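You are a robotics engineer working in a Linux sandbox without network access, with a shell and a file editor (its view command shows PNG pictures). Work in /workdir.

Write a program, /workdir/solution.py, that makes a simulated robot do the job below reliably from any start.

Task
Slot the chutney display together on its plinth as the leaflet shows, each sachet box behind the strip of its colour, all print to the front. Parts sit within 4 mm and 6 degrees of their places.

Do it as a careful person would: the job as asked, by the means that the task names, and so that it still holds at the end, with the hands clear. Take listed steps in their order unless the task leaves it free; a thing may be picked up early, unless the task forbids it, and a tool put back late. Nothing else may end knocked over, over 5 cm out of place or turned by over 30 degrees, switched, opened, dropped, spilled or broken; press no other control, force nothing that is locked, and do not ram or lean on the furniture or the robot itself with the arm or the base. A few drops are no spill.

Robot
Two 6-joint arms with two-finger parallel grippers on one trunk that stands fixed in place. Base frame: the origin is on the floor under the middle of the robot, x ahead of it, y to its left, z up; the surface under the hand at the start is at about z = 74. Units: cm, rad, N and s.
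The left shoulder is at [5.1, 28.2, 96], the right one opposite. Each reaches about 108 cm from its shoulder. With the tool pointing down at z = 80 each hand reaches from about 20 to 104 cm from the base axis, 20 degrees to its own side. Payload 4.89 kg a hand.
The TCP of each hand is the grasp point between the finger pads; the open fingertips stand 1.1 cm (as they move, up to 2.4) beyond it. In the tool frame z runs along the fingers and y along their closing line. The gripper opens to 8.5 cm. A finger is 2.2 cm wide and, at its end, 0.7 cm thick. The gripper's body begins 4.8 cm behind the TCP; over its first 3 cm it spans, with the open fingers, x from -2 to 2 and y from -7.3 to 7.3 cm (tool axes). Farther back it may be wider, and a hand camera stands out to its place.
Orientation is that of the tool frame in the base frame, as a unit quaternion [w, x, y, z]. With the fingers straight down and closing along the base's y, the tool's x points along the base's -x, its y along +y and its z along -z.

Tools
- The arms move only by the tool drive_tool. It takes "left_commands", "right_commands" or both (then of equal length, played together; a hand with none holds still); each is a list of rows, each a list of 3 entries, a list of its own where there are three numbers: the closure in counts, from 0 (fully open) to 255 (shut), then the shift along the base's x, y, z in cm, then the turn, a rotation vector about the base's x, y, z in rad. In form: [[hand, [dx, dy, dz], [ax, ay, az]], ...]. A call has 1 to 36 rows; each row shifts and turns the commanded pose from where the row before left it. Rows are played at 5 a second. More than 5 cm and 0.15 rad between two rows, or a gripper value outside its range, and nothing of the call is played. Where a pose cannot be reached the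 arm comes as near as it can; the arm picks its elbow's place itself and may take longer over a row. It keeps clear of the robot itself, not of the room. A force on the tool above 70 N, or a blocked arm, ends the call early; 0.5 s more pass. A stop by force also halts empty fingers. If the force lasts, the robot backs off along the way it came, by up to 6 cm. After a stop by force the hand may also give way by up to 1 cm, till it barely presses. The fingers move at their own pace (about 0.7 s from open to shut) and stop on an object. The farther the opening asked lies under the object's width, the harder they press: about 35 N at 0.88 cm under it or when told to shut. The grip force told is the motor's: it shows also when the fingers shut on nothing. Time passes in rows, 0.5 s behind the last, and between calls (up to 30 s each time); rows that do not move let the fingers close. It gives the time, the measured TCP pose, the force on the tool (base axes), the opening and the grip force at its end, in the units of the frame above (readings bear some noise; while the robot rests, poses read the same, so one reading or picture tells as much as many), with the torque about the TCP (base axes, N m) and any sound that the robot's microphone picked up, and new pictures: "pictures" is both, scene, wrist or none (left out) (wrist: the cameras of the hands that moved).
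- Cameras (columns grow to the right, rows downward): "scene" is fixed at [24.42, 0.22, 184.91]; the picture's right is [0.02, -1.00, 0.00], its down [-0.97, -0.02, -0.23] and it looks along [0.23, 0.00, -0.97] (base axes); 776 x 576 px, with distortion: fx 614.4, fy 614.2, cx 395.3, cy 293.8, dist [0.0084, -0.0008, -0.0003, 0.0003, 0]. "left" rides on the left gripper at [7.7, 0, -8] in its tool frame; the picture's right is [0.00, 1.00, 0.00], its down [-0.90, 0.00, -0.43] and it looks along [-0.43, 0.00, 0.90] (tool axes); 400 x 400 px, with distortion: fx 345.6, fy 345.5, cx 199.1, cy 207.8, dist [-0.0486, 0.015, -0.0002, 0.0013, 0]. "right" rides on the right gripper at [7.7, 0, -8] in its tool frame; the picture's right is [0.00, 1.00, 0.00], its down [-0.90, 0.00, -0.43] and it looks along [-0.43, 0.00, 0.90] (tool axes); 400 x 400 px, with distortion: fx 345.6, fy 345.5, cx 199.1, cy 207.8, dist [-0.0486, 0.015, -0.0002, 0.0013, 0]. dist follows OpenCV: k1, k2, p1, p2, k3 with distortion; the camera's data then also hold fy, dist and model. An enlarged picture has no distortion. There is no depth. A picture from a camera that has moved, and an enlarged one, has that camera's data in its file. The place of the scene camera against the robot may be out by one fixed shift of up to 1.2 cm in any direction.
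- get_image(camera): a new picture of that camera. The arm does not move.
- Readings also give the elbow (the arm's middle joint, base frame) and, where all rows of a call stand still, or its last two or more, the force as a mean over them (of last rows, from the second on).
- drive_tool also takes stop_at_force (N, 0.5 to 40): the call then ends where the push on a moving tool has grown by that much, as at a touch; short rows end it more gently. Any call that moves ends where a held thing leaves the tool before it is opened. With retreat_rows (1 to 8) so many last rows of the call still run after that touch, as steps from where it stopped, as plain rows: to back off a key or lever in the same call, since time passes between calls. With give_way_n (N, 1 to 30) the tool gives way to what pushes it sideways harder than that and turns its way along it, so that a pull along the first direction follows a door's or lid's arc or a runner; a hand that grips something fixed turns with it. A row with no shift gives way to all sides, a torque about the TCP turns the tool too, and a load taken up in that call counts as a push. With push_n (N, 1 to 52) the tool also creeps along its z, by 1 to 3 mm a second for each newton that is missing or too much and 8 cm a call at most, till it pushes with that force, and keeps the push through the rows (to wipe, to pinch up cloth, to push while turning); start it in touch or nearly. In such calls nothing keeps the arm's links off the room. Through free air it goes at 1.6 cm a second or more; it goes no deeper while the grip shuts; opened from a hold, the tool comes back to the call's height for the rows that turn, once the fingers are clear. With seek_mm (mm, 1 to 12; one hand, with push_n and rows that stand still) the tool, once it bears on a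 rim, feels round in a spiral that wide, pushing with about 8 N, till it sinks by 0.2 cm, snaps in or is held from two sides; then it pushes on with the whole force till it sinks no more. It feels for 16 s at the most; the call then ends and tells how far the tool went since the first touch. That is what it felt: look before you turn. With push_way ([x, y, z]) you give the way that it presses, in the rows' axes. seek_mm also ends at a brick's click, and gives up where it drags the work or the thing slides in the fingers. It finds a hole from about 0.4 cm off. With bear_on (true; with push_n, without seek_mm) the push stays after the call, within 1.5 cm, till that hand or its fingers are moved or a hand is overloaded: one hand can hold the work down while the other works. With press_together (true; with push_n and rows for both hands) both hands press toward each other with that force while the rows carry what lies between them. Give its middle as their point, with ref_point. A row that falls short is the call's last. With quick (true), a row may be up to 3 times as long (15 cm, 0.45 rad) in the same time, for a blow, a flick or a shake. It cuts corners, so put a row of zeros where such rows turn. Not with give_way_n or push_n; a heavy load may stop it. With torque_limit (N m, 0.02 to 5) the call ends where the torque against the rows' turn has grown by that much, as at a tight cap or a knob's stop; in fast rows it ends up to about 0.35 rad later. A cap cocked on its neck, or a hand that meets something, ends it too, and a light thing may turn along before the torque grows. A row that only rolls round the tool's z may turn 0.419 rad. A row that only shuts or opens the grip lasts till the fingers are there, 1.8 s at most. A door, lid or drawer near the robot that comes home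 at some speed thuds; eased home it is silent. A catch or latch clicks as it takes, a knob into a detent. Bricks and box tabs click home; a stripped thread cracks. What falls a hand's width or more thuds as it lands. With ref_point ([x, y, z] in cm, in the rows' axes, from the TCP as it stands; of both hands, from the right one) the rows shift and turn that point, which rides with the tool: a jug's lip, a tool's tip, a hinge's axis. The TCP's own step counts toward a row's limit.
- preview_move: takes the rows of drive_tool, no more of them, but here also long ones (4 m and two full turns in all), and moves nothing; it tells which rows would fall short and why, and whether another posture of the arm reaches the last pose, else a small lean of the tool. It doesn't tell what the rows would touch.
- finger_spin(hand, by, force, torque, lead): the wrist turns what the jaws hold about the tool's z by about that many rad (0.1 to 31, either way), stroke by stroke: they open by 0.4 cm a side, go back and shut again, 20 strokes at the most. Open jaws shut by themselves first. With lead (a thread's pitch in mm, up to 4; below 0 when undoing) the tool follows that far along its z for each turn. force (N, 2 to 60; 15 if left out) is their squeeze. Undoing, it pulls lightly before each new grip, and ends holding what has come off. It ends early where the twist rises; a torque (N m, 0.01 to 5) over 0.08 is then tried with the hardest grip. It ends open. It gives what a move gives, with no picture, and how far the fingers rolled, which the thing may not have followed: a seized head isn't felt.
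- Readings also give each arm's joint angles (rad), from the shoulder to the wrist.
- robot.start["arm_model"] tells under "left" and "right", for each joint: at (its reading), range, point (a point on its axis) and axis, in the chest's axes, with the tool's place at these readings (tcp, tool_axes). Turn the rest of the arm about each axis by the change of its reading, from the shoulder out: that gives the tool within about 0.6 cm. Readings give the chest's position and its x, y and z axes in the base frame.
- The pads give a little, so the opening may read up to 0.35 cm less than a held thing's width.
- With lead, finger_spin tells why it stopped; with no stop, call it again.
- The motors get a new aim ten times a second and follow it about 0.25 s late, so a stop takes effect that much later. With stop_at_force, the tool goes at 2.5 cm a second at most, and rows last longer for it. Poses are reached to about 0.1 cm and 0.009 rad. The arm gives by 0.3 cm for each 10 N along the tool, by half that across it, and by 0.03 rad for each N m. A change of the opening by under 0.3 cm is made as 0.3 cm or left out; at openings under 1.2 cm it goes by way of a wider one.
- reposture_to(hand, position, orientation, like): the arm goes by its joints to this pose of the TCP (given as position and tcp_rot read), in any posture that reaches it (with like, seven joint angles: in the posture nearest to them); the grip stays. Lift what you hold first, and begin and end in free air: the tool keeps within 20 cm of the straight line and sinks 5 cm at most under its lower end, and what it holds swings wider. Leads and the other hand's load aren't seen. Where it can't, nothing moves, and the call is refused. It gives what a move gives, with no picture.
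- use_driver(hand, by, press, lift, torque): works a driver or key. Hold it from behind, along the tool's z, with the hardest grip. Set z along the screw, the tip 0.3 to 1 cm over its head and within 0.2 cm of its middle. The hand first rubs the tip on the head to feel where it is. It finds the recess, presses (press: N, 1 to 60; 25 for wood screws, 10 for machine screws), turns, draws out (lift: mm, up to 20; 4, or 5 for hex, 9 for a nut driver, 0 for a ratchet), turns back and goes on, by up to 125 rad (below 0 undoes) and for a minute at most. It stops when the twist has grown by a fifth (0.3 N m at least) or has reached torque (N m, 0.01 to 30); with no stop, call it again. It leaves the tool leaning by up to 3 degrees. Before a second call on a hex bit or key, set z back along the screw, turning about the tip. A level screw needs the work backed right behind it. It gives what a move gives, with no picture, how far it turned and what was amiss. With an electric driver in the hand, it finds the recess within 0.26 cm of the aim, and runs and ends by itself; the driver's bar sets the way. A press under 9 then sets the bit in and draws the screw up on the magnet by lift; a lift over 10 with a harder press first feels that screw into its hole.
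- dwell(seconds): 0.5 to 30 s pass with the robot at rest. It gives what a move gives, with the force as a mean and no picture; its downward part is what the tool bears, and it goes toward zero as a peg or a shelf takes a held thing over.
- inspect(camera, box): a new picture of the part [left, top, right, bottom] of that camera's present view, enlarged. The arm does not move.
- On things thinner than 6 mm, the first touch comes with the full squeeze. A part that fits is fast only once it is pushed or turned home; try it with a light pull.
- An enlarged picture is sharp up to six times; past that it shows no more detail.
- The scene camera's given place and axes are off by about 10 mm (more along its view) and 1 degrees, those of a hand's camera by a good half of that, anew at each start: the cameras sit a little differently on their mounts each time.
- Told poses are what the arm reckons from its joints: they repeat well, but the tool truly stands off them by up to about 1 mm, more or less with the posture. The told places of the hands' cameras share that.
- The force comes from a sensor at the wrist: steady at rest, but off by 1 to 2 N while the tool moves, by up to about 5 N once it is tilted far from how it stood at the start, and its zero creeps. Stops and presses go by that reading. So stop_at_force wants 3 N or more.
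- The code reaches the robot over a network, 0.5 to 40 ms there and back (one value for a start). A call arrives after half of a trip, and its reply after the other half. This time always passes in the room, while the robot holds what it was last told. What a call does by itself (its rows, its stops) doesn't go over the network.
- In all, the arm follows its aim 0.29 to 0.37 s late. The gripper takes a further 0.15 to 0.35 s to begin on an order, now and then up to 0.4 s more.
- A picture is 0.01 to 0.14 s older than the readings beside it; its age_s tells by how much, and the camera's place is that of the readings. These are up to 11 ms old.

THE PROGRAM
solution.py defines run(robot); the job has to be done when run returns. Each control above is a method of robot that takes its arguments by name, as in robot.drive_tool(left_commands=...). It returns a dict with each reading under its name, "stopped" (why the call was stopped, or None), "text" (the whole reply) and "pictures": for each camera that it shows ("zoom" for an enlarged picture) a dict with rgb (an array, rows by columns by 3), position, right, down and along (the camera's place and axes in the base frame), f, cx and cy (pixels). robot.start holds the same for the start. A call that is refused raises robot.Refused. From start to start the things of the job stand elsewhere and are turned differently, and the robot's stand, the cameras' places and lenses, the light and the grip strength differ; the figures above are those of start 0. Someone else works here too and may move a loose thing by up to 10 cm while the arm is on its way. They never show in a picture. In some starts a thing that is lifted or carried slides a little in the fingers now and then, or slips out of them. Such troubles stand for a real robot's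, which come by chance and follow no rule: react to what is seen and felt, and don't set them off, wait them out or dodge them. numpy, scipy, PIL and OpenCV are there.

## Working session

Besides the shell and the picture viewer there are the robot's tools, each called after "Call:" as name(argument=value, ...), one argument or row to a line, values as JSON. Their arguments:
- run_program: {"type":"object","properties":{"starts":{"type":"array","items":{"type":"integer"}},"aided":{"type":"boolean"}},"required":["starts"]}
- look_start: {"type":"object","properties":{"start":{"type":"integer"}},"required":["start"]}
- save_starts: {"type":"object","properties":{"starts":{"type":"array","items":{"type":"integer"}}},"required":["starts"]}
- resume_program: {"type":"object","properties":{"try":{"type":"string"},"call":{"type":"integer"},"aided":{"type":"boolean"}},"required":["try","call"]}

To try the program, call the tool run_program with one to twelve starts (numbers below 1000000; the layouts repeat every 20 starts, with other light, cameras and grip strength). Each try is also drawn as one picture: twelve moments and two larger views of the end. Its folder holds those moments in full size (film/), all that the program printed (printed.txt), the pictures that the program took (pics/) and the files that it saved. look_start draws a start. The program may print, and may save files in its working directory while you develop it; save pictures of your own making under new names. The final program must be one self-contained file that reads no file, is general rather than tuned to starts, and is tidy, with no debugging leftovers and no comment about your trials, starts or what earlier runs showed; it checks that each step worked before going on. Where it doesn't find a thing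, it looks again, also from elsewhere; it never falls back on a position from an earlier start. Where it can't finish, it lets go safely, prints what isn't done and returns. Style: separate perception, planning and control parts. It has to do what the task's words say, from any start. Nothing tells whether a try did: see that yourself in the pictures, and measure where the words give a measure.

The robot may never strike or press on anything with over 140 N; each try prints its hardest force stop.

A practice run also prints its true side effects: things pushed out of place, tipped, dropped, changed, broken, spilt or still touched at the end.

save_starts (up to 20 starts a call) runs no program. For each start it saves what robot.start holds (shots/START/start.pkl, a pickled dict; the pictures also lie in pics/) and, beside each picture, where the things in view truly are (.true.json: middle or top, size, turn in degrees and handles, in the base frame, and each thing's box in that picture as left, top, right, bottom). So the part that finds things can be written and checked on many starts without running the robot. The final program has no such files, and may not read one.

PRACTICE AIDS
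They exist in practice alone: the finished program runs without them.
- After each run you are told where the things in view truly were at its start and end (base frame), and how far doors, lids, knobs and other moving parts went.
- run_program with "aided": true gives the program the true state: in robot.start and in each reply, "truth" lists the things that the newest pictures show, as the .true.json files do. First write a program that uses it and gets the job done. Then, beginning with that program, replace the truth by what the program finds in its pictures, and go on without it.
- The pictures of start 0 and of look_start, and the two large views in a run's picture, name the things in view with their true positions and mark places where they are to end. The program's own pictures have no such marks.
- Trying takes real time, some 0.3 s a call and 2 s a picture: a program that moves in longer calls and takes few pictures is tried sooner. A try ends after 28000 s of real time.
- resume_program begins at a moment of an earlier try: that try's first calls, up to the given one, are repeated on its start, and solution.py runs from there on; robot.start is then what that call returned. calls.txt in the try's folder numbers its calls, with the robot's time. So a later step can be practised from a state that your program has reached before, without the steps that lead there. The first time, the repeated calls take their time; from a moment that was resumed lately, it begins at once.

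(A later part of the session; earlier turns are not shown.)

```bash
cd /workdir && cat src/60_job.py
```

```text
# ======================================================================================
# The job
# ======================================================================================

TABLE_GUESS = 74.0
CLEAR_HEIGHT = 24.0   # over the table: an empty hand travels at least this high
SURVEY_HEIGHT = 40.0
SURVEY_SPOTS = ((44, -5), (36, -32), (36, 30), (54, -40), (56, 30), (26, -5), (26, 26), (70, 34),
                (66, -28), (26, -35), (44, 10), (62, 0), (44, -52), (44, 48))
CALIBRATION_VIEWS = ((0, 25, 42), (0, 2, 34), (-70, 24, 37), (40, 24, 37), (-25, 42, 42))  # heading, slant, distance
HEAVIEST_PART = 3.5
ATTEMPTS = 6
NUDGES = ((0, 0), (0, 0), (0.12, 0), (-0.12, 0), (0, -0.12), (0, 0.12))

# How far things may be from where they are expected: three shifts and three turns.
PLINTH_PLAY = (0.25, 0.25, 0.15, 0.0005, 0.0005, 0.008)
RIB_PLAY = (0.04, 0.03, 0.02, 0.012, 0.001, 0.002)
SEATED_PLAY = (0.15, 0.1, 0.03, 0.015, 0.002, 0.008)
UNSEATED_PLAY = (0.4, 0.4, 0.4, 0.04, 0.04, 0.04)
OWN_VIEW_PLAY = (0.02, 0.02, 0.04, 0.0005, 0.0005, 0.0005)
OTHER_VIEW_PLAY = (0.12, 0.12, 0.12, 0.002, 0.002, 0.002)


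class PlinthMoved(Setback):
    """The display is not where it was."""


class Job:
    """What is known of the table, and the steps that build the display."""

    def __init__(self, robot):
        readings = dict(robot.start)
        self.left, self.right = (Arm(robot, readings, name) for name in ("left", "right"))
        self.plinth = None
        self.loose = []
        self.placed = {}

    # ---- What stands where ----

    @property
    def table(self):
        return self.plinth.pose[2, 3] if self.plinth else TABLE_GUESS

    @property
    def display(self):
        return ([self.plinth] if self.plinth else []) + list(self.placed.values())

    @property
    def scene(self):
        return self.display + self.loose

    @property
    def floor(self):
        """The height under which a looking hand does not go."""
        return max([self.table + CLEAR_HEIGHT] + [body.corners[:, 2].max() + 2 for body in self.scene])

    def loose_like(self, part):
        return [body for body in self.loose if body.shape is part.kind.shape and body.colour == part.colour]

    def near(self, body):
        """The loose body and its neighbours."""
        return [other for other in self.loose if np.linalg.norm(other.centre - body.centre) < 9]

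    def missing(self):
        """For each sort of part that is still needed but not located, one such part and their number."""
        needed = {}
        for part in PARTS:
            if part not in self.placed:
                needed.setdefault((part.kind, part.colour), []).append(part)
        counts = [(parts[0], len(parts) - len(self.loose_like(parts[0]))) for parts in needed.values()]
        return [(part, count) for part, count in counts if count > 0]

    def rib_offsets(self, part):
        """How far each rib is out, through its lean and its play, where the part meets it."""
        _, y, z = part.place[:3, 3]
        points = [np.array([x, y, z + part.kind.entry]) for x in RIB_PLACES]
        return np.array([apply(self.placed[rib].chain[1].T @ inverse(rib.place), point) - point
                         for rib, point in zip(PARTS, points)])

    def place_of(self, part):
        """Where the part belongs now: what the ribs carry goes with them."""
        if part.kind in (RIBS, FLAGS):
            return self.plinth.pose @ part.place
        offsets = self.rib_offsets(part)
        return self.plinth.pose @ shifted(part.place, (offsets.min(0) + offsets.max(0)) * (0.5, 0.5, 0))

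    # ---- Getting about ----

    def other(self, arm):
        return self.right if arm is self.left else self.left

    def path_to(self, arm, goal):
        top = highest_near(arm.aim[:3, 3], goal[:3, 3], 12, self.scene)
        return route(arm.aim, goal, max(self.table + CLEAR_HEIGHT, top + 2) + 3)

    def travel(self, arm, goals):
        """Takes an empty hand to the first of the poses that it can reach."""
        for goal in goals:
            if np.all(np.abs(difference(goal, arm.aim)) < (0.15,) * 3 + (0.015,) * 3):
                return
            self.make_room(self.other(arm), goal, 19)
            path = self.path_to(arm, goal)
            if arm.can_reach(path):
                return arm.go(path)
        raise OutOfReach(f"the {arm.name} arm could not reach")

    def park(self, arm):
        arm.go(self.path_to(arm, tool_pose((42, 46 * arm.side, self.table + SURVEY_HEIGHT))))

    def make_room(self, arm, spot, distance=34):
        """Parks an empty hand that is near the spot or beyond it."""
        offset = arm.aim[:2, 3] - spot[:2, 3]
        if not arm.load and (np.linalg.norm(offset) < distance or offset[1] * arm.side < 0):
            self.park(arm)

    def look(self, arm, points=None):
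        other = self.other(arm)
        screens = [arm.outline(), other.outline(), Body(CAMERA, None, Joint(other.pose))]
        return View(arm.picture(points), arm.mount, screens, arm.tint)

    def survey_views(self):
        """Yields views of the table from one spot after the other."""
        for x, y in SURVEY_SPOTS:
            arm = self.left if y > 0 else self.right
            goal = tool_pose((x, y, self.table + SURVEY_HEIGHT))
            self.make_room(self.other(arm), goal, 28)
            if arm.can_reach(self.path_to(arm, goal)):
                self.travel(arm, [goal])
                arm.set_opening(FULLY_OPEN)
                yield self.look(arm)

    # ---- Finding things ----

    def set_up(self):
        """Finds the plinth and calibrates both hand cameras on it."""
        for arm in (self.left, self.right):
            self.travel(arm, [tool_pose((44, 22 * arm.side, self.table + SURVEY_HEIGHT))])
        for view in self.survey_views():
            self.plinth = find_plinth(view, TABLE_GUESS)
            if self.plinth and all(self.calibrate(arm) for arm in (self.right, self.left)):
                return
            self.plinth = None
        raise Setback("the plinth was not found")

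    def calibrate(self, arm):
        self.make_room(self.other(arm), self.plinth.pose, 45)
        views = []
        for heading, slant, distance in CALIBRATION_VIEWS:
            target = apply(self.plinth.pose, (0, 0, PLINTH_TOP))
            self.travel(arm, [viewpoint(target, np.radians(heading * arm.side + turn), np.radians(slant), distance,
                                        self.floor) for turn in (0, 20, -20, 45, -45)])
            views.append(self.look(arm))
        self.travel(arm, [tool_pose(self.plinth.pose[:3, 3] + (3, 0, PLINTH_TOP + 6))])
        views.append(self.look(arm))
        arm.mount.T = np.eye(4)
        arm.tint = np.median([view.tint for view in views], axis=0)
        ok = calibrate(views, arm.mount, self.plinth)  #DEV
        log("calibrated", arm.name, ok, difference(np.eye(4), arm.mount.T), show(self.plinth)); return ok  #DEV
        return calibrate(views, arm.mount, self.plinth)

    def search(self, view):
        """Adds the missing parts that the view shows to the loose ones."""
        self.loose += find(view, self.missing(), self.table, self.scene)
        log("search: missing", [(p.name, n) for p, n in self.missing()])  #DEV

    def survey(self, part=None):
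        """Looks over the table till this part, or else every part, is located."""
        for view in self.survey_views():
            self.search(view)
            if not self.missing() or (part and self.loose_like(part)):
                return

    def inspect(self, arm, body):
        """Looks at a loose part afresh, measures it and reads which way its print faces. Returns the view."""
        arm.set_opening(FULLY_OPEN)
        self.make_room(self.other(arm), body.pose)
        self.travel(arm, inspection_poses(body, self.floor))
        near = self.near(body)
        view = self.look(arm, np.vstack([other.corners for other in near]))
        found = refit([view], near, self.scene, (12, 8, 5, 3, 2))
        log("inspect", show(body), body in found, len(found), len(near))  #DEV
        if body not in found:
            self.loose.remove(body)
            self.search(self.look(arm))
            raise Setback("it was no longer where it had been seen")
        if body.shape.print_area and not face_print_forward(view, body, self.scene):
            raise Setback("its print could not be made out")
        return view

    def follow_plinth(self):
        """Finds the display again after it has been moved."""
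        for view in self.survey_views():
            if follow_display(view, self.display):
                return
        raise Setback("the plinth was not found again")

    # ---- Picking up ----

    def choose(self, part):
        """The loose body to use for this part, and the arm that lies nearer to it."""
        if not self.loose_like(part):
            self.survey(part)
        if not self.loose_like(part):
            raise Setback("it was not found")
        body = min(self.loose_like(part), key=lambda body: body.centre[0])
        beside = body.centre[1] - self.plinth.centre[1]
        middle = abs(beside) < 17
        return body, (self.left if (body.centre[1] > 5 if middle else beside > 0) else self.right)

    def grasp_for(self, arm, part, body):
        """The best grasp of the body that the arm can reach, with the pose above it."""
        obstacles = [other for other in self.scene if other is not body]
        for grasp in plan_grasps(part.kind, body, self.place_of(part), obstacles, arm.side):
            above = raised(grasp.tool, grip_depth(part.kind) + 2.5)
            if grasp.room > 0.05 and arm.can_reach(self.path_to(arm, above) + [grasp.tool]):
                return grasp, above
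        raise OutOfReach("no grasp of it has room and is in reach")

    def pick(self, arm, part, body):
        """Grips the body and lifts it clear of its holder."""
        kind = part.kind
        wide = self.inspect(arm, body)
        grasp, above = self.grasp_for(arm, part, body)
        arm.set_opening(grasp.opening)
        self.travel(arm, [above])
        wide.chain[0].loosen(OTHER_VIEW_PLAY)
        if body not in refit([wide, self.look(arm)], self.near(body), self.scene, (6, 4, 3, 2)):
            raise Setback("it was no longer where it had been seen")
        grasp, above = self.grasp_for(arm, part, body)
        log("grasp", show(body), "opening", grasp.opening, "room %.2f" % grasp.room, np.degrees(tool_angles(grasp.tool)))  #DEV
        arm.set_opening(grasp.opening)
        arm.go([above])
        if not arm.move([grasp.tool], APPROACH, guard=6):
            raise Setback("the fingers touched something on the way down")
        unloaded = arm.force
        arm.set_opening(kind.width - kind.squeeze)
        log("gripped", arm.width, arm.readings[f"{arm.name}_grip_force"], arm.readings[f"{arm.name}_contact_force"])  #DEV
        if not arm.holds(kind.width):
            raise Setback("the fingers did not close on it")
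        gripped = arm.aim
        free = arm.move([shifted(gripped, 3 * body.pose[:3, 2])], APPROACH, guard=12)
        log("lifted", free, arm.force - unloaded, arm.width)  #DEV
        if not arm.holds(kind.width):
            raise Setback("it slipped out of the fingers")
        if not free or (unloaded - arm.force)[2] > HEAVIEST_PART:
            arm.move([gripped], CREEP, guard=12)
            raise Setback("it did not come free of its holder")
        self.loose.remove(body)
        arm.load = Load(part, held(part, arm.pose, grasp.in_hand), upright(*body.pose[:3, 3], yaw_of(body.pose)))

    def carry(self, arm, goal):
        """Brings the arm's load over everything to this pose."""
        tool = goal @ inverse(arm.load.in_hand)
        corners = apply(goal, arm.load.body.shape.corners) - tool[:3, 3]
        top = highest_near(arm.aim[:3, 3], tool[:3, 3], np.linalg.norm(corners[:, :2], axis=1).max() + 3, self.scene)
        far = np.linalg.norm((tool - arm.aim)[:2, 3]) > 2
        height = max(top + 2.5, self.table + 22) - corners[:, 2].min()
        path = route(arm.aim, tool, height) if far else up_and_over(arm.aim, tool)
        arrived = arm.move(path[:2], CARRY)
        arm.check_load()
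        if not arrived:
            raise OutOfReach("it could not be carried there")
        arm.move([tool], APPROACH, guard=6)
        arm.check_load()

    def release(self, arm, kind):
        """Opens the fingers a little and draws them up off the part."""
        arm.set_opening(kind.width + kind.slack)
        arm.load = None
        arm.move([raised(arm.aim, grip_depth(kind) + 3)], APPROACH, guard=8)

    def put_down(self, arm, spots):
        """Sets the load down at the first of these poses near by that takes it, or else where it last touched."""
        load, kind = arm.load, arm.load.part.kind
        for spot, aside in itertools.product(spots, (0, 0.12, -0.12, 0.25, -0.25, 0)):
            goal = spot @ pose((0, aside, 0))
            over = raised(goal, kind.sunk + 3.5)
            arm.move([raised(arm.aim, max(0, (over - arm.pose @ load.in_hand)[2, 3]))], APPROACH, guard=25)
            arm.move([over @ inverse(load.in_hand)], APPROACH, guard=6)
            arm.check_load()
            follow_slide([self.look(arm)], load.body, self.scene)
            log("   slide", pose6(load.body.chain[1].T))  #DEV
            arm.move([raised(goal, kind.sunk + 1) @ inverse(load.in_hand)], APPROACH, guard=6)
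            seat = arm.carrying(load.in_hand, goal)
            arm.move([raised(seat, kind.sunk + 0.5), seat], CREEP, guard=kind.push)
            log("put down", aside, "%.2f" % (arm.pose[2, 3] - seat[2, 3]), arm.force)  #DEV
            if arm.pose[2, 3] - seat[2, 3] < 0.7:
                break
        self.release(arm, kind)
        self.loose.append(stored(load.part, goal))

    def set_back(self, arm, header, strip):
        """Moves the header one slot away from the strip in the stand, to make room for the hand."""
        self.pick(arm, next(part for part in PARTS if part.kind is HEADERS), header)
        home = arm.load.home
        away = home[:3, 1] * np.sign(home[:3, 1] @ (header.centre - strip.centre))
        self.put_down(arm, [shifted(home, STAND_PITCH * away), home])

    # ---- Setting down ----

    def posts(self, arm, part):
        return watching_poses(arm.side, part, self.place_of(part), yaw_of(self.plinth.pose), self.floor)

    def watch(self, arm, part, skip=0):
        """Sends the free arm to where it sees the part's place, leaving out the first few such posts."""
        arm.set_opening(FULLY_OPEN)
        self.travel(arm, self.posts(arm, part)[skip:])

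    def measure(self, arm, part, body):
        """Fits the display and a body by its place to both cameras' views. Returns whether the body is borne out.

        Where it is not, the other arm looks again from elsewhere.
        """
        watcher, plinth, joint = self.other(arm), self.plinth.chain[0], body.chain[1]
        expected = plinth.T, joint.T
        display_seen = False
        for skip in range(3):
            if skip:
                self.watch(watcher, part, skip)
            views = [self.look(watcher, np.vstack([body.corners, self.plinth.corners])), self.look(arm)]
            for view, play in zip(views, (OTHER_VIEW_PLAY, OWN_VIEW_PLAY)):
                view.chain[0].loosen(play)
            plinth.loosen(PLINTH_PLAY)
            keep("measure", views, body, self.display, self.scene, _TRUTH)  #DEV
            matches = fit_with_display(views, body, self.display, self.scene)
            dump("measure", views, matches); log("   support", ["%.2f/%d" % support(matches, b, view=v) for b in (body, self.plinth) for v in views], "slip", pose6(inverse(joint.prior) @ joint.T), "plinth", pose6(inverse(plinth.prior) @ plinth.T), "view", pose6(inverse(views[0].chain[0].prior) @ views[0].chain[0].T)[:22])  #DEV
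            log("   display %.2f" % support(matches, *self.display, view=views[0])[0], "cover %.2f" % coverage(views[0], body, self.scene), truth_error(self, body), "print", body.shape.print_area and print_share(views[0], body, self.scene))  #DEV
            if support(matches, *self.display, view=views[0])[0] > 0.55:
                display_seen = True
                if confirmed(views[:1], matches, body, self.scene):
                    return True
            plinth.T, joint.T = expected
            log("NOTE not borne out")  #DEV
        if not display_seen:
            raise PlinthMoved("the plinth was no longer where it had been")
        return False

    def measure_load(self, arm):
        arm.check_load()
        if not self.measure(arm, arm.load.part, arm.load.body):
            raise Setback("it could not be made out in the hand")

    def line_up(self, arm, nudge):
        """Corrects the load's pose till it hovers over its place. Returns the tool's poses for the way in."""
        part, body = arm.load.part, arm.load.body
        for _ in range(5):
            self.measure_load(arm)
            way = [self.place_of(part) @ pose((*nudge, 0)) @ stage for stage in way_in(part.kind)]
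            hover = way[0]
            miss = difference(hover, body.pose)
            log("line up", part.name, pose6(inverse(hover) @ body.pose), "ribs", self.rib_offsets(part)[:, 0] if part.kind not in (RIBS, FLAGS) else "")  #DEV
            tool = hover @ inverse(arm.load.in_hand)
            arm.move(up_and_over(arm.aim, tool), APPROACH, guard=6)
            if np.linalg.norm(miss[:3]) < 0.5 and np.linalg.norm(miss[3:]) < 0.025:
                tool = arm.carrying(arm.load.in_hand, hover)
                return [stage @ inverse(hover) @ tool for stage in way]
        raise Setback("it could not be lined up with its place")

    def seat(self, arm):
        """Lowers the load into its place, trying again where it catches."""
        part, body = arm.load.part, arm.load.body
        kind = part.kind
        for nudge in NUDGES:
            hover, near, *way = self.line_up(arm, nudge)
            level = way[-1][2, 3] + 0.4
            if arm.move([hover, near], APPROACH, guard=6):
                arm.move(way, CREEP, guard=kind.push)
                log("lowered", part.name, "%.2f" % (arm.pose[2, 3] - level + 0.3), arm.readings[f"{arm.name}_contact_force"], arm.readings[f"{arm.name}_wrist_torque"])  #DEV
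                if kind in (HEADERS, FLAGS) and arm.pose[2, 3] > level and arm.holds(kind.width):
                    arm.feel_in(kind.push)
            arm.check_load()
            if arm.pose[2, 3] < level and self.measure(arm, part, body):
                log("seated?", pose6(inverse(self.place_of(part)) @ body.pose))  #DEV
                if sits(body, self.place_of(part)):
                    return
            log("NOTE again")  #DEV
            arm.move([raised(arm.aim, hover[2, 3] - arm.aim[2, 3])], APPROACH, guard=25)
        raise Setback("it would not go into its place")

    def standing(self, part):
        """A body for the part as it stands on its own, about at its place."""
        return Body(part.kind.shape, part.colour, self.plinth.chain[0], Joint(part.place, UNSEATED_PLAY))

    def settle_flag(self, arm):
        """Leans the seated flag lightly on a side wall of its hole, and does so again if it then tips farther."""
        part = arm.load.part
        for _ in range(ATTEMPTS):
            goal = self.place_of(part) @ pose((0, -0.1, 0), (-0.005, 0.016, 0))
            arm.move([raised(arm.aim, 0.3), raised(goal, 0.4) @ inverse(arm.load.in_hand)], CREEP, guard=6)
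            arm.move([arm.carrying(arm.load.in_hand, goal)], CREEP, guard=4)
            log("stood up", pose6(inverse(self.place_of(arm.load.part)) @ arm.pose @ arm.load.in_hand), arm.force, arm.readings[f"{arm.name}_wrist_torque"])  #DEV
            arm.set_opening(FLAGS.width + FLAGS.slack)
            arm.wait(4)
            flag = self.standing(part)
            if self.measure(arm, part, flag) and log("free", pose6(inverse(self.place_of(part)) @ flag.pose)): pass  #DEV
            if self.measure(arm, part, flag) and lean_of(flag.pose) < np.radians(1.8):
                return
            arm.set_opening(FLAGS.width - FLAGS.squeeze)
            self.measure_load(arm)

    def accept(self, arm, part):
        """Checks that the part sits in its place on its own, and adds it to the display."""
        body = self.standing(part)
        if not self.measure(arm, part, body):
            raise Setback("it was not in its place after letting go")
        log("PLACED", part.name, pose6(inverse(self.place_of(part)) @ body.pose))  #DEV
        if not sits(body, self.place_of(part)):
            self.loose.append(Body(body.shape, body.colour, Joint(body.pose)))
            raise Setback("it did not sit right after letting go")
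        body.chain[1].spread = np.array(RIB_PLAY if part.kind is RIBS else SEATED_PLAY)
        self.placed[part] = body

    # ---- The whole ----

    def install(self, part, swap_arms):
        checkpoint(self, part.name)  #DEV
        body, arm = self.choose(part)
        arm, watcher = (self.other(arm), arm) if swap_arms else (arm, self.other(arm))
        for other in list(self.loose):
            if other.shape is HEADER and body.shape is STRIP and crowds(other, body):
                self.set_back(arm, other, body)
        post = self.posts(watcher, part)[0]
        if np.linalg.norm(post[:2, 3] - body.centre[:2]) > 36:
            self.watch(watcher, part)
        self.pick(arm, part, body)
        self.carry(arm, self.place_of(part) @ way_in(part.kind)[0])
        self.watch(watcher, part)
        self.seat(arm)
        if part.kind is FLAGS:
            self.settle_flag(arm)
        self.release(arm, part.kind)
        self.accept(arm, part)

    def recover(self, part):
        """Leaves both hands empty and clear of the work. What is still held goes back to where it came from."""
        for arm in (self.left, self.right):
            if arm.load:
                with contextlib.suppress(Setback):
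                    arm.check_load()
                    self.carry(arm, raised(arm.load.home, arm.load.part.kind.sunk + 3.5))
                    self.put_down(arm, [arm.load.home])
            if arm.load or arm.aim[2, 3] < self.floor - 2:
                self.release(arm, part.kind)

    def persist(self, part):
        """Installs the part, starting afresh after each setback."""
        swap_arms = False
        for attempt in range(1, ATTEMPTS + 1):
            try:
                return self.install(part, swap_arms)
            except Setback as setback:
                log("SETBACK", part.name, setback)  #DEV
                trouble(self, part, setback)  #DEV
                self.recover(part)
                if attempt == ATTEMPTS:
                    raise Setback(f"the {part.name} failed, as {setback}")
                if isinstance(setback, PlinthMoved):
                    self.follow_plinth()
                swap_arms ^= isinstance(setback, OutOfReach)

    def build(self):
        self.set_up()
        self.survey()
        for part in PARTS:
            self.persist(part)


def run(robot):
    job = Job(robot)
    try:
        job.build()
        print("The display is built.")
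    except Setback as setback:
        print(f"Stopped: {setback}.")
        print("Not in place:", ", ".join(part.name for part in PARTS if part not in job.placed))
    for arm in (job.left, job.right):
        with contextlib.suppress(Setback):
            job.park(arm)
```

```bash
cd /workdir && cat dev/snap.py dev/tail.py dev/exp_drop.py dev/tf.py dev/tf1.py dev/ed.py dev/lg.sh dev/sm.sh; ls runs; df -h /workdir | tail -1
```

```text
# ---- dev only: snapshots ----
import pickle, io, os
def _named():
    g = globals(); d = {k: v for k, v in g.items() if isinstance(v, (Shape, Kind)) or (isinstance(v, type) and k in ('Job', 'Arm', 'Load', 'Body', 'Joint', 'Grasp'))}
    d.update({'part:' + p.name: p for p in PARTS}); return d
_view_init = View.__init__
def _view_init2(self, picture, mount, screens=(), tint=None):
    _view_init(self, picture, mount, screens, tint); self._picture = picture
View.__init__ = _view_init2
def freeze(obj, path):
    names = {id(v): k for k, v in _named().items()}
    class P(pickle.Pickler):
        def persistent_id(self, o):
            if id(o) in names: return ('name', names[id(o)])
            if isinstance(o, Shape): return ('grip', round(2 * o.prisms[0].lower[1], 1))
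            if hasattr(o, 'drive_tool') and not isinstance(o, type): return ('robot',)
            if isinstance(o, View):
                p = {k: v for k, v in o._picture.items() if k != 'rgb'}
                return ('view', p, cv2.imencode('.png', np.ascontiguousarray(o._picture['rgb']))[1].tobytes(), o.chain, o.screens, o.tint)
            if isinstance(o, dict) and 'pictures' in o: return ('readings', {k: v for k, v in o.items() if k not in ('pictures', 'truth')})
    with open(path, 'wb') as f: P(f, 4).dump(obj)
def thaw(path, robot=None):
    names = _named(); shared = {}
    class U(pickle.Unpickler):
        def persistent_load(self, p):
            if p[0] == 'name': return names[p[1]]
            if p[0] == 'grip': return gripper_shape(p[1])
            if p[0] == 'robot': return robot
            if p[0] == 'readings': shared.update(p[1]); shared['pictures'] = {}; return shared
            v = View(dict(p[1], rgb=cv2.imdecode(np.frombuffer(p[2], np.uint8), 1)), p[3][1], p[4], p[5]); v.chain = p[3]; return v
    return U(open(path, 'rb')).load()


# ---- dev only ----
import pickle, time, traceback
np.set_printoptions(precision=2, suppress=True, linewidth=200)
_LOG = []; _N = [0]; _JOB = [None]
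def log(*a):
    t = _JOB[0].left.readings.get('time', 0) if _JOB[0] else 0
    with open('log.txt', 'a') as f: print('%5.0f' % t, *a, file=f)
def pose6(T):
    d = difference(np.eye(4), T); return '[%5.2f %5.2f %5.2f | %5.2f %5.2f %5.2f]' % (*d[:3], *np.degrees(d[3:]))
def show(b):
    return '%s %s yaw %.1f tilt %.1f' % (b.colour, b.centre, np.degrees(yaw_of(b.pose)), np.degrees(np.arccos(min(1, b.pose[2, 2]))))
def dump(name, views, matches):
    ims = []
    for view in views:
        im = np.clip(view.image * min(2.0, 120 / view.image.mean()), 0, 255).astype(np.uint8)[:, :, ::-1]
        s = 1.6; im = cv2.resize(im, None, fx=s, fy=s, interpolation=cv2.INTER_CUBIC)
        for m in matches:
            if m.view is view and m.count:
                for p, o in zip(view.project(apply(m.body.pose, m.local)), m.found & (abs(m.misfit()) < 1.2)):
                    cv2.circle(im, tuple(np.round(((p + 0.5) * s - 0.5) * 4).astype(int).tolist()), 4, (255, 255, 0) if o else (255, 0, 255), -1, cv2.LINE_AA, 2)
        ims.append(im)
    _N[0] += 1; cv2.imwrite('d%03d.jpg' % _N[0], np.hstack(ims)); log('   dump', _N[0], name)
_TRUTH = {}
def truth_note(reply):
    t = reply.get('truth')
    if t:
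        L = t.get('things', t) if isinstance(t, dict) else t
        for th in L:
            if isinstance(th, dict) and 'centre' in th: _TRUTH.setdefault(reply.get('time', 0), []).append(th)
        for k in sorted(_TRUTH)[:-2]: del _TRUTH[k]
    return reply
def truth_error(job, body):
    L = [t for k in _TRUTH for t in _TRUTH[k]]
    if not L: return ''
    out = []
    for b in (body, job.plinth):
        t = min(L, key=lambda t: np.linalg.norm(np.array(t['centre']) - b.centre) + np.abs(np.array(t['size']) - (b.shape.upper - b.shape.lower)).sum())
        out.append((b.centre - t['centre'], (np.degrees(yaw_of(b.pose)) - t['yaw'] + 90) % 180 - 90, t.get('tilt')))
    R = job.plinth.pose[:3, :3].T
    return 'ERR rel %s yaw %.1f tilt %s plinth %s' % (R @ (out[0][0] - out[1][0]), out[0][1] - out[1][1], out[0][2], out[1][0])
class _Counter:
    def __init__(self, robot, n=0): self._r, self.n, self.start, self.Refused = robot, n, robot.start, robot.Refused
    def __getattr__(self, k):
        f = getattr(self._r, k)
        def call(**a):
            self.n += 1; return f(**a)
        return call
def checkpoint(job, tag):
    n = job.left.robot.n; freeze(job, 'c%04d.pkl' % n); log('   checkpoint', n, tag)
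def keep(name, *things):
    freeze(things, 'm%03d.pkl' % (_N[0] + 1))
def trouble(job, part, setback):
    print('%.0f SETBACK' % job.left.readings['time'], part.name, setback)
    log('   at', [(a.name, a.pose[:3, 3], a.width) for a in (job.left, job.right)])
    checkpoint(job, 'setback')
_init = Job.__init__
def _init2(self, robot):
    _init(self, robot); _JOB[0] = self
Job.__init__ = _init2
_run = run
def run(robot):
    try: experiment(robot) if 'experiment' in globals() else _run(_Counter(robot))
    except SystemExit: pass
    except Exception: print(traceback.format_exc()[-900:])
def resumed(robot, run, n):
    job = thaw('/workdir/runs/%s/c%04d.pkl' % (run, n), _Counter(robot, n)); _JOB[0] = job
    job.left.readings.update({k: v for k, v in robot.start.items() if k != 'text'}); return job
def experiment(robot):
    job = Job(_Counter(robot)); job.set_up(); job.survey()
    rng = np.random.default_rng(int(abs(job.plinth.pose[0, 3]) * 1000))
    P = {p.name: p for p in PARTS}
    mode = rng.integers(3)
    if mode == 0: names = ['left rib', 'purple strip']
    else:
        for p in PARTS[:3]: job.persist(p)
        names = ['orange strip', 'header'] if mode == 1 else ['header', 'purple strip']
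    for name in names + ['lowest tread', ['orange box', 'green box'][rng.integers(2)], 'flag']:
        part = P[name]
        try:
            body, arm = job.choose(part); job.pick(arm, part, body)
            h = rng.uniform(1, 20); side = rng.uniform(-0.4, 0.4, 2)
            arm.move([shifted(arm.aim, (*side, h))], CARRY); arm.check_load()
            last = arm.load.body.pose
            arm.set_opening(part.kind.width + 0.9); arm.load = None; arm.wait(1)
            arm.set_opening(FULLY_OPEN)
            views = []; target = np.r_[apply(last, part.kind.shape.centre)[:2], job.table + 3]
            for heading, slant in ((0, 30), (75, 30), (-75, 30), (0, -10)):
                try:
                    job.travel(arm, [viewpoint(target, np.radians(heading + t), np.radians(slant), 42, job.floor) for t in (0, 20, -20)])
                    views.append(job.look(arm))
                except OutOfReach: log('unreachable', heading, slant)
            truth = [t for k in _TRUTH for t in _TRUTH[k]]
            freeze((part, last, views, job.scene, truth), 'f_%s.pkl' % name.replace(' ', '_'))
            key = {'left rib': 'rib', 'lowest tread': 'tread', 'orange box': 'mango', 'green box': 'mint'}.get(name, name.split()[0] + (' front' if 'strip' in name else ''))
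            c = [t for t in truth if key in t['name'] and 'rest' not in t['name'] and 'foot' not in t['name']]
            t = min(c, key=lambda t: np.linalg.norm(np.array(t['centre'][:2]) - target[:2]) - t['tilt']) if c else None
            print(name, 'h %.0f' % (h + 3), t and (np.array(t['centre']) - (*target[:2], 74), t['tilt'], t['foot_top_z']))
        except Setback as s:
            print(name, 'SETBACK', s); job.recover(part)
import sys; sys.path.insert(0,'/workdir/dev')
src=''.join(open(f).read() for f in sorted(__import__('glob').glob('/workdir/src/[0-9]*.py')))
exec(src); exec(open('/workdir/dev/snap.py').read())
import glob, time
np.set_printoptions(precision=2,suppress=True,linewidth=170)
V='-v' in sys.argv
def log(*a):
    if V: print(*a)
def dump(*a): pass
def pose6(T):
    d = difference(np.eye(4), T); return '[%5.2f %5.2f %5.2f | %5.2f %5.2f %5.2f]' % (*d[:3], *np.degrees(d[3:]))
def overlay(view,bodies,scene):
    im=np.clip(view.image*min(2.0,120/view.image.mean()),0,255).astype(np.uint8)[:,:,::-1].copy()
    for b in bodies:
        m=Matches(view,b,scene+[b],2)
        if m.count:
            for p,o in zip(view.project(apply(b.pose,m.local)),m.found&(abs(m.misfit())<1.2)):
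                cv2.circle(im,tuple(np.round(p*4).astype(int).tolist()),4,(255,255,0) if o else (255,0,255),-1,cv2.LINE_AA,2)
    return im
KEY={'left rib': 'rib', 'lowest tread': 'tread', 'orange box': 'mango', 'green box': 'mint','header':'header','flag':'star flag','orange strip':'orange front','purple strip':'purple front','green strip':'green front'}
exec(open('/workdir/dev/tf.py').read())
rows=[]
for f in sorted(glob.glob('/workdir/runs/027*/f_*%s*.pkl'%sys.argv[1])):
    part,last,views,scene,truth=thaw(f)
    o=[b for b in scene if b.colour=='green' and b.shape is STRIP][0]; st=Body(STAND,'wood',Joint(upright(*o.pose[:2,3],74,yaw_of(o.pose))@pose((0,5,0)),(0.5,0.5,0.01,0.001,0.001,0.03)))
    scene=scene+[st]
    spot=np.r_[apply(last,part.kind.shape.centre)[:2],74.0]
    t0=time.time(); b=locate(views,part,last,scene,spot); dt=time.time()-t0
    c=[t for t in truth if KEY[part.name] in t['name'] and 'rest' not in t['name']]
    if b:
        t=min(c,key=lambda t:np.linalg.norm(np.array(t['centre'])-b.centre))
        ex=''
        if part.kind in (RIBS,STRIPS,HEADERS):
            m=fit(views,[st],scene+[b],(8,5,3,2)); ex='stand %.2f %s cov %.2f'%(support(m,st)[0],pose6(inverse(st.chain[0].prior)@st.pose)[:12],np.median([coverage(v,st,scene+[b]) for v in views]))
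        print(f[18:-4].ljust(26),'%.1fs'%dt,'err',b.centre-t['centre'],'tilt %.1f/%d'%(np.degrees(lean_of(b.pose)),t['tilt']),'turned %.0f'%np.degrees(np.linalg.norm(difference(last,b.pose)[3:])),ex)
    else: print(f[18:-4],'NOT FOUND')
def sub(path, old, new, cnt=1):
    path = '/workdir/src/' + {'g':'10_geometry.py','k':'20_kit.py','p':'30_perception.py','l':'40_planning.py','c':'50_control.py','j':'60_job.py'}.get(path, path)
    s = open(path).read()
    assert s.count(old) >= 1, (path, old)
    open(path, 'w').write(s.replace(old, new) if cnt == 0 else s.replace(old, new, cnt))
#!/bin/bash
# lg.sh run [from_time] [to_time]: compact log
grep -v "dump\|   tilt\|search\|checkpoint" /workdir/runs/$1/log.txt | awk -v a=${2:-0} -v b=${3:-99999} '$1>=a && $1<=b' | sed "s/['\"]//g; s/  */ /g" | cut -c1-${W:-200}
#!/bin/bash
# sm.sh run: only the notable lines
for r in "$@"; do for d in /workdir/runs/$r*; do echo "== $(basename $d): placed $(grep -c PLACED $d/log.txt), end $(tail -1 $d/log.txt | cut -c1-5)"; grep "stopped\|SETB\|hypoth\|NOTE" $d/log.txt | sed "s/['\"]//g; s/  */ /g; s/stopped in row//; s/the force on the tool//" | cut -c1-${W:-130} | head -${N:-14}; done; done
002_start0
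003_start0
004_start0
005_start0
006_start0
006_start1
006_start10
006_start11
006_start2
006_start3
006_start4
006_start5
006_start6
006_start7
006_start8
006_start9
007_start6
008_start6
009_start6
010_start0
011_start0
012_start0
013_start0
014_start0
015_start0
016_start0
017_start0
017_start1
017_start2
018_start0
018_start2
019_start0
019_start2
020_start3
020_start4
020_start5
021_start4
021_start5
021_start6
022_start0
022_start1
022_start2
022_start7
022_start8
022_start9
023_start0
023_start8
024_start6
024_start9
025_start10
025_start11
025_start12
025_start13
025_start14
025_start15
026_start14
027_start0
027_start16
027_start17
027_start18
027_start19
027_start3
027_start7
027_start9
028_start17
/dev/vda        252G  4.0G   78G   5% /
```

```bash
cd /workdir && grep -l "left the tool" runs/*/log.txt; for r in $(grep -l "left the tool" runs/*/log.txt); do echo == $r; grep -B6 "left the tool" $r | grep -v "tilt\|dump\|support" | cut -c1-190 | head -12; done; grep -h "slip" runs/02[0-6]*/log.txt | grep -o "slip \[[^]]*\]" | tr -d '[]|' | awk '{a=sqrt($2*$2+$4*$4); b=($6<0?-$6:$6); if (a>0.3||b>1.5) print}' | head -30
```

```text
runs/017_start1/log.txt
runs/017_start2/log.txt
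runs/021_start5/log.txt
runs/022_start1/log.txt
runs/022_start7/log.txt
runs/022_start8/log.txt
runs/025_start10/log.txt
runs/025_start11/log.txt
runs/025_start13/log.txt
== runs/017_start1/log.txt
  103 gripped 0.48 26.7 [0.5, -0.1, 0.5]
  106 lifted True [ 0.4  0.7 -0.3] 0.48
  108 left stopped: stopped in row 10 (left hand): the held thing left the tool; the comma [61.86, 20.67, 110.57] [0.3, 0.2, 0.1] 0.0
== runs/017_start2/log.txt
  692    print (0.17539682539682538, np.False_)
  704 gripped 2.65 8.8 [0.8, 0.6, -0.2]
  706 right stopped: stopped in row 8 (right hand): the held thing left the tool; the comma [72.51, -32.01, 83.22] [1.0, 0.7, -0.1] 2.47
== runs/021_start5/log.txt
  526    print (0.2984126984126984, np.True_)
  539 gripped 0.49 23.7 [-0.4, 0.4, 0.8]
  542 lifted True [ 0.6  0.3 -1.1] 0.49
  543 left stopped: stopped in row 6 (left hand): the held thing left the tool; the comman [42.32, 23.61, 98.3] [0.2, 0.3, -0.3] 0.0
== runs/022_start1/log.txt
  372 right stopped: stopped in row 3 (right hand): the force on the tool changed by as muc [64.72, -4.91, 94.8] [-0.9, -0.3, -0.4] 4.49
  372    hypotheses [0.56 0.57 0.56 0.57 0.57 0.58]
  372 line up top tread [ 0.13  0.20  1.82 |  2.72  0.59 -0.40] ribs [-0.06 -0.    0.04]
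  374 right stopped: stopped in row 6 (right hand): the held thing left the tool; the comma [64.6, -4.84, 93.04] [-0.8, 0.1, 0.2] 3.16
== runs/022_start7/log.txt
  160 gripped 0.53 30.0 [0.1, -0.4, 0.5]
  163 lifted True [ 0.1 -0.2 -1. ] 0.49
  165 left stopped: stopped in row 8 (left hand): the held thing left the tool; the comman [65.5, 38.85, 110.42] [0.4, -0.4, 0.0] 0.0
== runs/022_start8/log.txt
  111 gripped 0.47 39.7 [-0.4, 0.0, 0.8]
  113 lifted True [-0.6  0.2 -0.7] 0.47
  114 left stopped: stopped in row 4 (left hand): the held thing left the tool; the comman [73.91, 26.97, 100.45] [-0.4, -0.1, -0.9] 0.0
== runs/025_start10/log.txt
  401 gripped 0.48 29.4 [0.5, -0.2, 0.2]
  403 lifted True [-0.6  0.1 -0.6] 0.48
  406 left stopped: stopped in row 10 (left hand): the held thing left the tool; the comma [50.46, 25.93, 102.95] [0.4, -0.1, 0.1] 0.0
== runs/025_start11/log.txt
  448 gripped 0.48 24.3 [-0.1, 0.3, 0.3]
  450 lifted True [-0.6 -0.7 -1.3] 0.48
  451 left stopped: stopped in row 5 (left hand): the held thing left the tool; the comman [72.66, 39.62, 91.59] [0.0, 0.5, -0.7] 0.0
== runs/025_start13/log.txt
  792 gripped 2.72 6.2 [0.4, -0.1, -1.0]
  794 right stopped: stopped in row 8 (right hand): the held thing left the tool; the comma [37.99, -4.77, 83.14] [-0.1, 0.5, -1.1] 2.5
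slip  0.04  0.01  0.52  -0.17  0.30  0.07
slip  0.04  0.00  0.46  -0.09  1.00  0.16
slip -0.30 -0.33 -0.02  -0.20  1.21  1.79
slip -0.13  0.02 -0.16   0.47  1.81  0.23
slip  0.25 -0.02  0.64  -0.05 -2.08 -0.06
slip  0.28 -0.02  0.62  -0.04 -2.09 -0.09
slip  0.25 -0.02  0.64   0.05 -2.42 -0.09
slip  0.07 -0.03  2.03  -0.44 -0.02  0.16
slip  0.07 -0.02  2.07  -0.41  0.09  0.14
slip  0.03 -0.03  2.08  -0.33  0.01  0.15
slip  0.26 -0.03  0.66  -0.06 -3.53  0.00
slip  0.27 -0.03  0.63  -0.13 -3.56  0.05
slip  0.27 -0.03  0.65  -0.09 -3.83  0.15
slip  0.05  0.01 -0.30   0.64  0.80  0.17
slip  0.10  0.01  0.08   2.58 -2.82  0.02
slip -0.01  0.03 -0.14   0.37  2.20  0.10
slip  0.02 -0.01  2.90  -0.48 -0.20 -0.00
slip  0.06 -0.02  2.94  -0.48 -0.16  0.01
slip  0.04 -0.02  2.91  -0.56 -0.01  0.05
slip  0.16  0.01 -0.39   4.77 -1.27  0.26
slip  0.28  0.00  0.43  -0.96 -6.85 -0.05
slip  0.27  0.01  0.41  -1.62 -7.01 -0.00
slip  0.25  0.01  0.42  -1.21 -6.85  0.08
slip  1.01  0.05  1.04  -1.43 -7.80  0.58
slip -2.35  0.02 -0.07  -1.16 -0.31  0.08
slip  0.01  0.02 -0.26   0.35  1.70 -0.02
slip  0.18  0.01 -0.25   0.12  0.65 -0.03
slip  0.22  0.01 -0.29   0.06 -0.06 -0.01
slip  0.16  0.03 -0.27   0.19  1.13  0.06
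slip  0.22  0.00  0.07   0.45  1.73  0.13
```

```bash
cd /workdir && grep -H "put down\|   slide" runs/02[2-6]*/log.txt | sed 's/runs.//; s/.log.txt//; s/  */ /g' | cut -c1-110 | head -50; grep -H "free \|PLACED flag" runs/02[2-6]*/log.txt | sed 's/runs.//; s/.log.txt//; s/  */ /g' | cut -c1-110
```

```text
022_start0: 445 put down 0 0.03 [1.2 0. 2.6]
022_start2: 457 put down 0 2.70 [-0.3 0.2 1.3]
022_start2: 460 put down 0.1 2.64 [ 0. 0. -0.4]
022_start2: 464 put down -0.1 1.29 [ 0.8 -0.2 0.7]
022_start2: 469 put down 0.2 1.32 [-1.2 0. 1.3]
022_start2: 474 put down -0.2 1.34 [1.3 0.2 1.2]
022_start2: 479 put down 0.3 1.31 [-1.1 -0.3 1.2]
022_start2: 484 put down -0.3 1.35 [1.2 0.4 0.7]
022_start2: 490 put down 0 1.33 [ 0.3 -0.3 0.5]
022_start2: 496 put down 0 1.36 [0.9 0.4 1.4]
022_start2: 501 put down 0.1 1.38 [0.4 0. 1.1]
022_start2: 505 put down -0.1 1.38 [1.1 0.3 1.8]
022_start2: 510 put down 0.2 1.38 [-0.1 0.1 1. ]
022_start2: 514 put down -0.2 1.38 [1.8 0.1 2. ]
022_start2: 520 put down 0.3 1.40 [-1.1 -0.6 1.4]
022_start2: 525 put down -0.3 1.42 [ 1. -0.1 1. ]
022_start2: 529 put down 0 1.42 [ 0.3 -0.4 0.5]
022_start7: 354 put down 0 0.09 [-0.2 0.6 4. ]
022_start7: 580 put down 0 0.05 [ 0.4 -0.4 0. ]
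022_start8: 498 put down 0 0.10 [-1.1 0.2 0.3]
022_start8: 894 put down 0 1.14 [-0.2 0. 1.7]
022_start8: 899 put down 0.1 1.14 [-0.5 0.2 1.9]
022_start8: 904 put down -0.1 1.13 [-1.4 -0.1 3.8]
022_start8: 910 put down 0.2 1.14 [-0.3 -0.7 1.7]
022_start8: 916 put down -0.2 0.02 [-0.6 -0.3 0.8]
022_start9: 465 put down 0 0.04 [ 0.3 0.1 -0.5]
024_start6: 466 put down 0 -0.00 [-0.2 0.2 0.6]
025_start12: 464 slide [-0.05 0.00 -0.55 | -0.47 1.51 -0.58]
025_start12: 469 put down 0 1.29 [ 0.9 -0.3 1.4]
025_start12: 473 slide [ 0.00 0.01 -0.36 | -0.65 0.66 -0.46]
025_start12: 478 put down 0.12 1.09 [-0.1 -0.6 1.2]
025_start12: 482 slide [-0.01 0.01 -0.54 | -0.17 -2.24 -0.19]
025_start12: 487 put down -0.12 0.59 [ 0.6 -0.4 1.2]
025_start13: 466 slide [-0.02 0.01 0.47 | -0.67 -0.08 -0.16]
025_start13: 472 put down 0 -0.09 [ 0.6 0.3 -0.1]
025_start13: 758 slide [-0.18 0.02 0.15 | -0.17 -0.20 -0.03]
025_start13: 762 put down 0 0.41 [-0.5 0.2 -0.4]
025_start13: 1015 slide [ 0.07 0.07 -0.31 | -0.55 0.53 0.15]
025_start13: 1019 put down 0 0.29 [ 0.7 0.7 -0.2]
025_start13: 1133 slide [-0.01 0.06 -0.23 | -0.48 1.85 0.20]
025_start13: 1138 put down 0 0.20 [ 0.7 0.4 -0.2]
025_start13: 1253 slide [ 0.01 0.06 -0.31 | -0.48 2.55 0.11]
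025_start13: 1257 put down 0 0.27 [-0.2 -0.1 -0.1]
025_start13: 1374 slide [-0.03 0.07 -0.06 | -0.56 2.45 0.08]
025_start13: 1379 put down 0 0.34 [0.5 0.3 0.2]
025_start13: 1494 slide [ 0.03 0.07 0.13 | -0.55 1.01 -0.04]
025_start13: 1498 put down 0 0.23 [ 0.9 0.2 -0.2]
025_start13: 1614 slide [ 0.07 0.05 -0.37 | -0.43 0.36 0.07]
025_start13: 1619 put down 0 0.28 [0.7 0. 0.1]
025_start14: 449 slide [ 0.02 -0.04 -0.15 | -0.36 -0.14 -0.25]
022_start0: 776 PLACED flag [-0.06 -0.01 0.06 | 2.48 0.09 0.07]
022_start0: 837 PLACED flag [-0.04 0.00 0.05 | 2.51 -0.03 0.06]
022_start0: 898 PLACED flag [-0.10 0.01 0.07 | 2.51 0.06 -0.02]
022_start0: 959 PLACED flag [-0.03 0.01 0.05 | 2.48 -0.03 0.06]
022_start0: 1024 PLACED flag [-0.03 0.01 0.06 | 2.52 0.01 0.15]
022_start0: 1085 PLACED flag [-0.06 0.03 0.06 | 2.15 -0.05 -0.04]
022_start2: 913 PLACED flag [ 0.22 0.00 0.07 | 0.45 1.73 0.13]
022_start2: 978 PLACED flag [ 0.17 0.03 0.07 | 1.12 1.91 0.02]
022_start2: 1064 PLACED flag [-0.10 -0.02 0.05 | 2.42 0.14 -0.27]
022_start2: 1134 PLACED flag [ 0.26 0.02 0.05 | 1.07 -0.74 0.14]
022_start7: 932 PLACED flag [ 0.08 0.09 0.09 | 2.72 -0.34 -0.02]
022_start7: 965 SETBACK flag it did not come free of its holder
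022_start7: 1032 PLACED flag [ 0.06 0.07 0.09 | 2.68 -0.36 -0.02]
022_start7: 1099 PLACED flag [ 0.08 0.05 0.08 | 1.36 -0.40 0.01]
022_start8: 1025 PLACED flag [ 0.11 0.06 0.07 | 2.33 -0.31 -0.01]
022_start8: 1086 PLACED flag [ 0.08 0.06 0.07 | 2.65 -0.28 0.02]
022_start8: 1148 PLACED flag [ 0.08 0.05 0.07 | 2.72 -0.31 -0.01]
022_start8: 1211 PLACED flag [ 0.06 0.05 0.06 | 2.70 -0.29 0.01]
022_start8: 1273 PLACED flag [ 0.08 0.06 0.07 | 2.56 -0.28 0.06]
022_start8: 1335 PLACED flag [ 0.10 0.05 0.07 | 2.70 -0.27 -0.11]
022_start9: 813 PLACED flag [ 0.03 0.06 0.07 | 2.23 -0.20 0.22]
022_start9: 881 PLACED flag [ 0.02 0.05 0.07 | 2.27 -0.18 0.22]
022_start9: 946 PLACED flag [ 0.02 0.05 0.06 | 2.60 -0.08 0.13]
022_start9: 1010 PLACED flag [ 0.04 0.06 0.07 | 2.64 -0.16 0.21]
022_start9: 1075 PLACED flag [ 0.01 0.06 0.05 | 2.62 -0.07 0.18]
022_start9: 1140 PLACED flag [ 0.04 0.02 0.05 | 0.94 -0.21 0.20]
023_start0: 122 PLACED flag [-0.02 0.00 0.01 | 0.51 1.62 0.03]
023_start0: 196 PLACED flag [-0.07 0.03 0.00 | 2.51 0.06 0.06]
023_start0: 253 PLACED flag [-0.00 0.05 0.01 | 2.55 0.00 0.05]
023_start0: 309 PLACED flag [ 0.01 0.03 -0.03 | 1.41 -0.07 0.05]
023_start0: 366 PLACED flag [ 0.00 0.00 0.01 | 0.50 -1.18 0.16]
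023_start8: 135 PLACED flag [ 0.04 -0.02 0.04 | 0.34 -2.73 -0.07]
023_start8: 195 PLACED flag [-0.02 0.04 0.00 | 2.65 -0.02 0.03]
023_start8: 282 PLACED flag [ 0.02 0.01 0.01 | 0.28 0.95 -0.11]
023_start8: 341 PLACED flag [-0.01 -0.02 0.01 | 0.09 -1.18 -0.06]
023_start8: 399 PLACED flag [ 0.01 0.03 0.02 | 1.65 -0.14 0.23]
024_start6: 170 PLACED flag [-0.01 -0.01 0.02 | 0.29 1.37 -0.13]
024_start6: 219 PLACED flag [-0.01 0.01 0.03 | 0.46 1.01 -0.05]
024_start6: 268 PLACED flag [ 0.04 0.03 0.02 | 0.48 1.05 0.03]
024_start6: 316 PLACED flag [-0.01 0.05 0.03 | 2.57 -1.14 -0.18]
024_start6: 381 PLACED flag [-0.27 -0.15 0.03 | 0.50 3.14 0.15]
024_start6: 410 SETBACK it did not come free of its holder
024_start9: 140 PLACED flag [-0.01 -0.01 -0.01 | 0.28 -1.31 0.01]
024_start9: 190 PLACED flag [-0.01 -0.02 -0.02 | 0.06 -1.43 -0.03]
024_start9: 242 PLACED flag [-0.01 0.05 -0.03 | 0.48 1.66 -0.10]
024_start9: 292 PLACED flag [-0.05 0.04 -0.00 | 1.63 2.11 0.51]
024_start9: 341 PLACED flag [ 0.05 0.11 -0.02 | 0.69 2.12 -0.26]
024_start9: 391 PLACED flag [-0.05 0.02 -0.00 | 1.11 2.43 0.21]
024_start9: 440 PLACED flag [-0.04 0.01 -0.03 | 0.08 2.46 0.03]
024_start9: 491 PLACED flag [-0.02 0.01 -0.02 | 0.09 2.34 -0.03]
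025_start12: 927 free [ 0.04 0.03 0.17 | 2.69 2.52 0.12]
025_start12: 940 free [ 0.19 -0.03 0.10 | 0.44 1.90 -0.04]
025_start12: 957 free [ 0.20 -0.03 0.11 | 0.51 1.91 -0.00]
025_start12: 970 free [ 0.06 0.04 0.16 | 2.71 2.32 0.18]
025_start12: 986 free [-0.63 -0.49 -0.26 | 0.25 5.69 4.91]
025_start12: 1068 free [ 0.91 0.72 -0.59 | 0.15 1.65 -0.03]
025_start12: 1074 PLACED flag [ 0.10 0.00 0.03 | 1.34 0.55 0.05]
025_start15: 921 free [ 0.91 0.71 -0.70 | 0.68 1.41 2.32]
025_start15: 935 free [ 0.08 -0.03 0.12 | 0.12 -2.85 -0.53]
025_start15: 950 free [ 1.14 0.89 -0.37 | 2.76 -1.21 0.69]
025_start15: 963 free [ 0.07 -0.01 0.12 | 1.48 -2.56 1.35]
025_start15: 1025 free [ 0.06 -0.03 0.09 | 0.29 -0.41 -0.71]
025_start15: 1031 PLACED flag [ 0.10 0.03 0.04 | 0.51 -0.45 -0.13]
```

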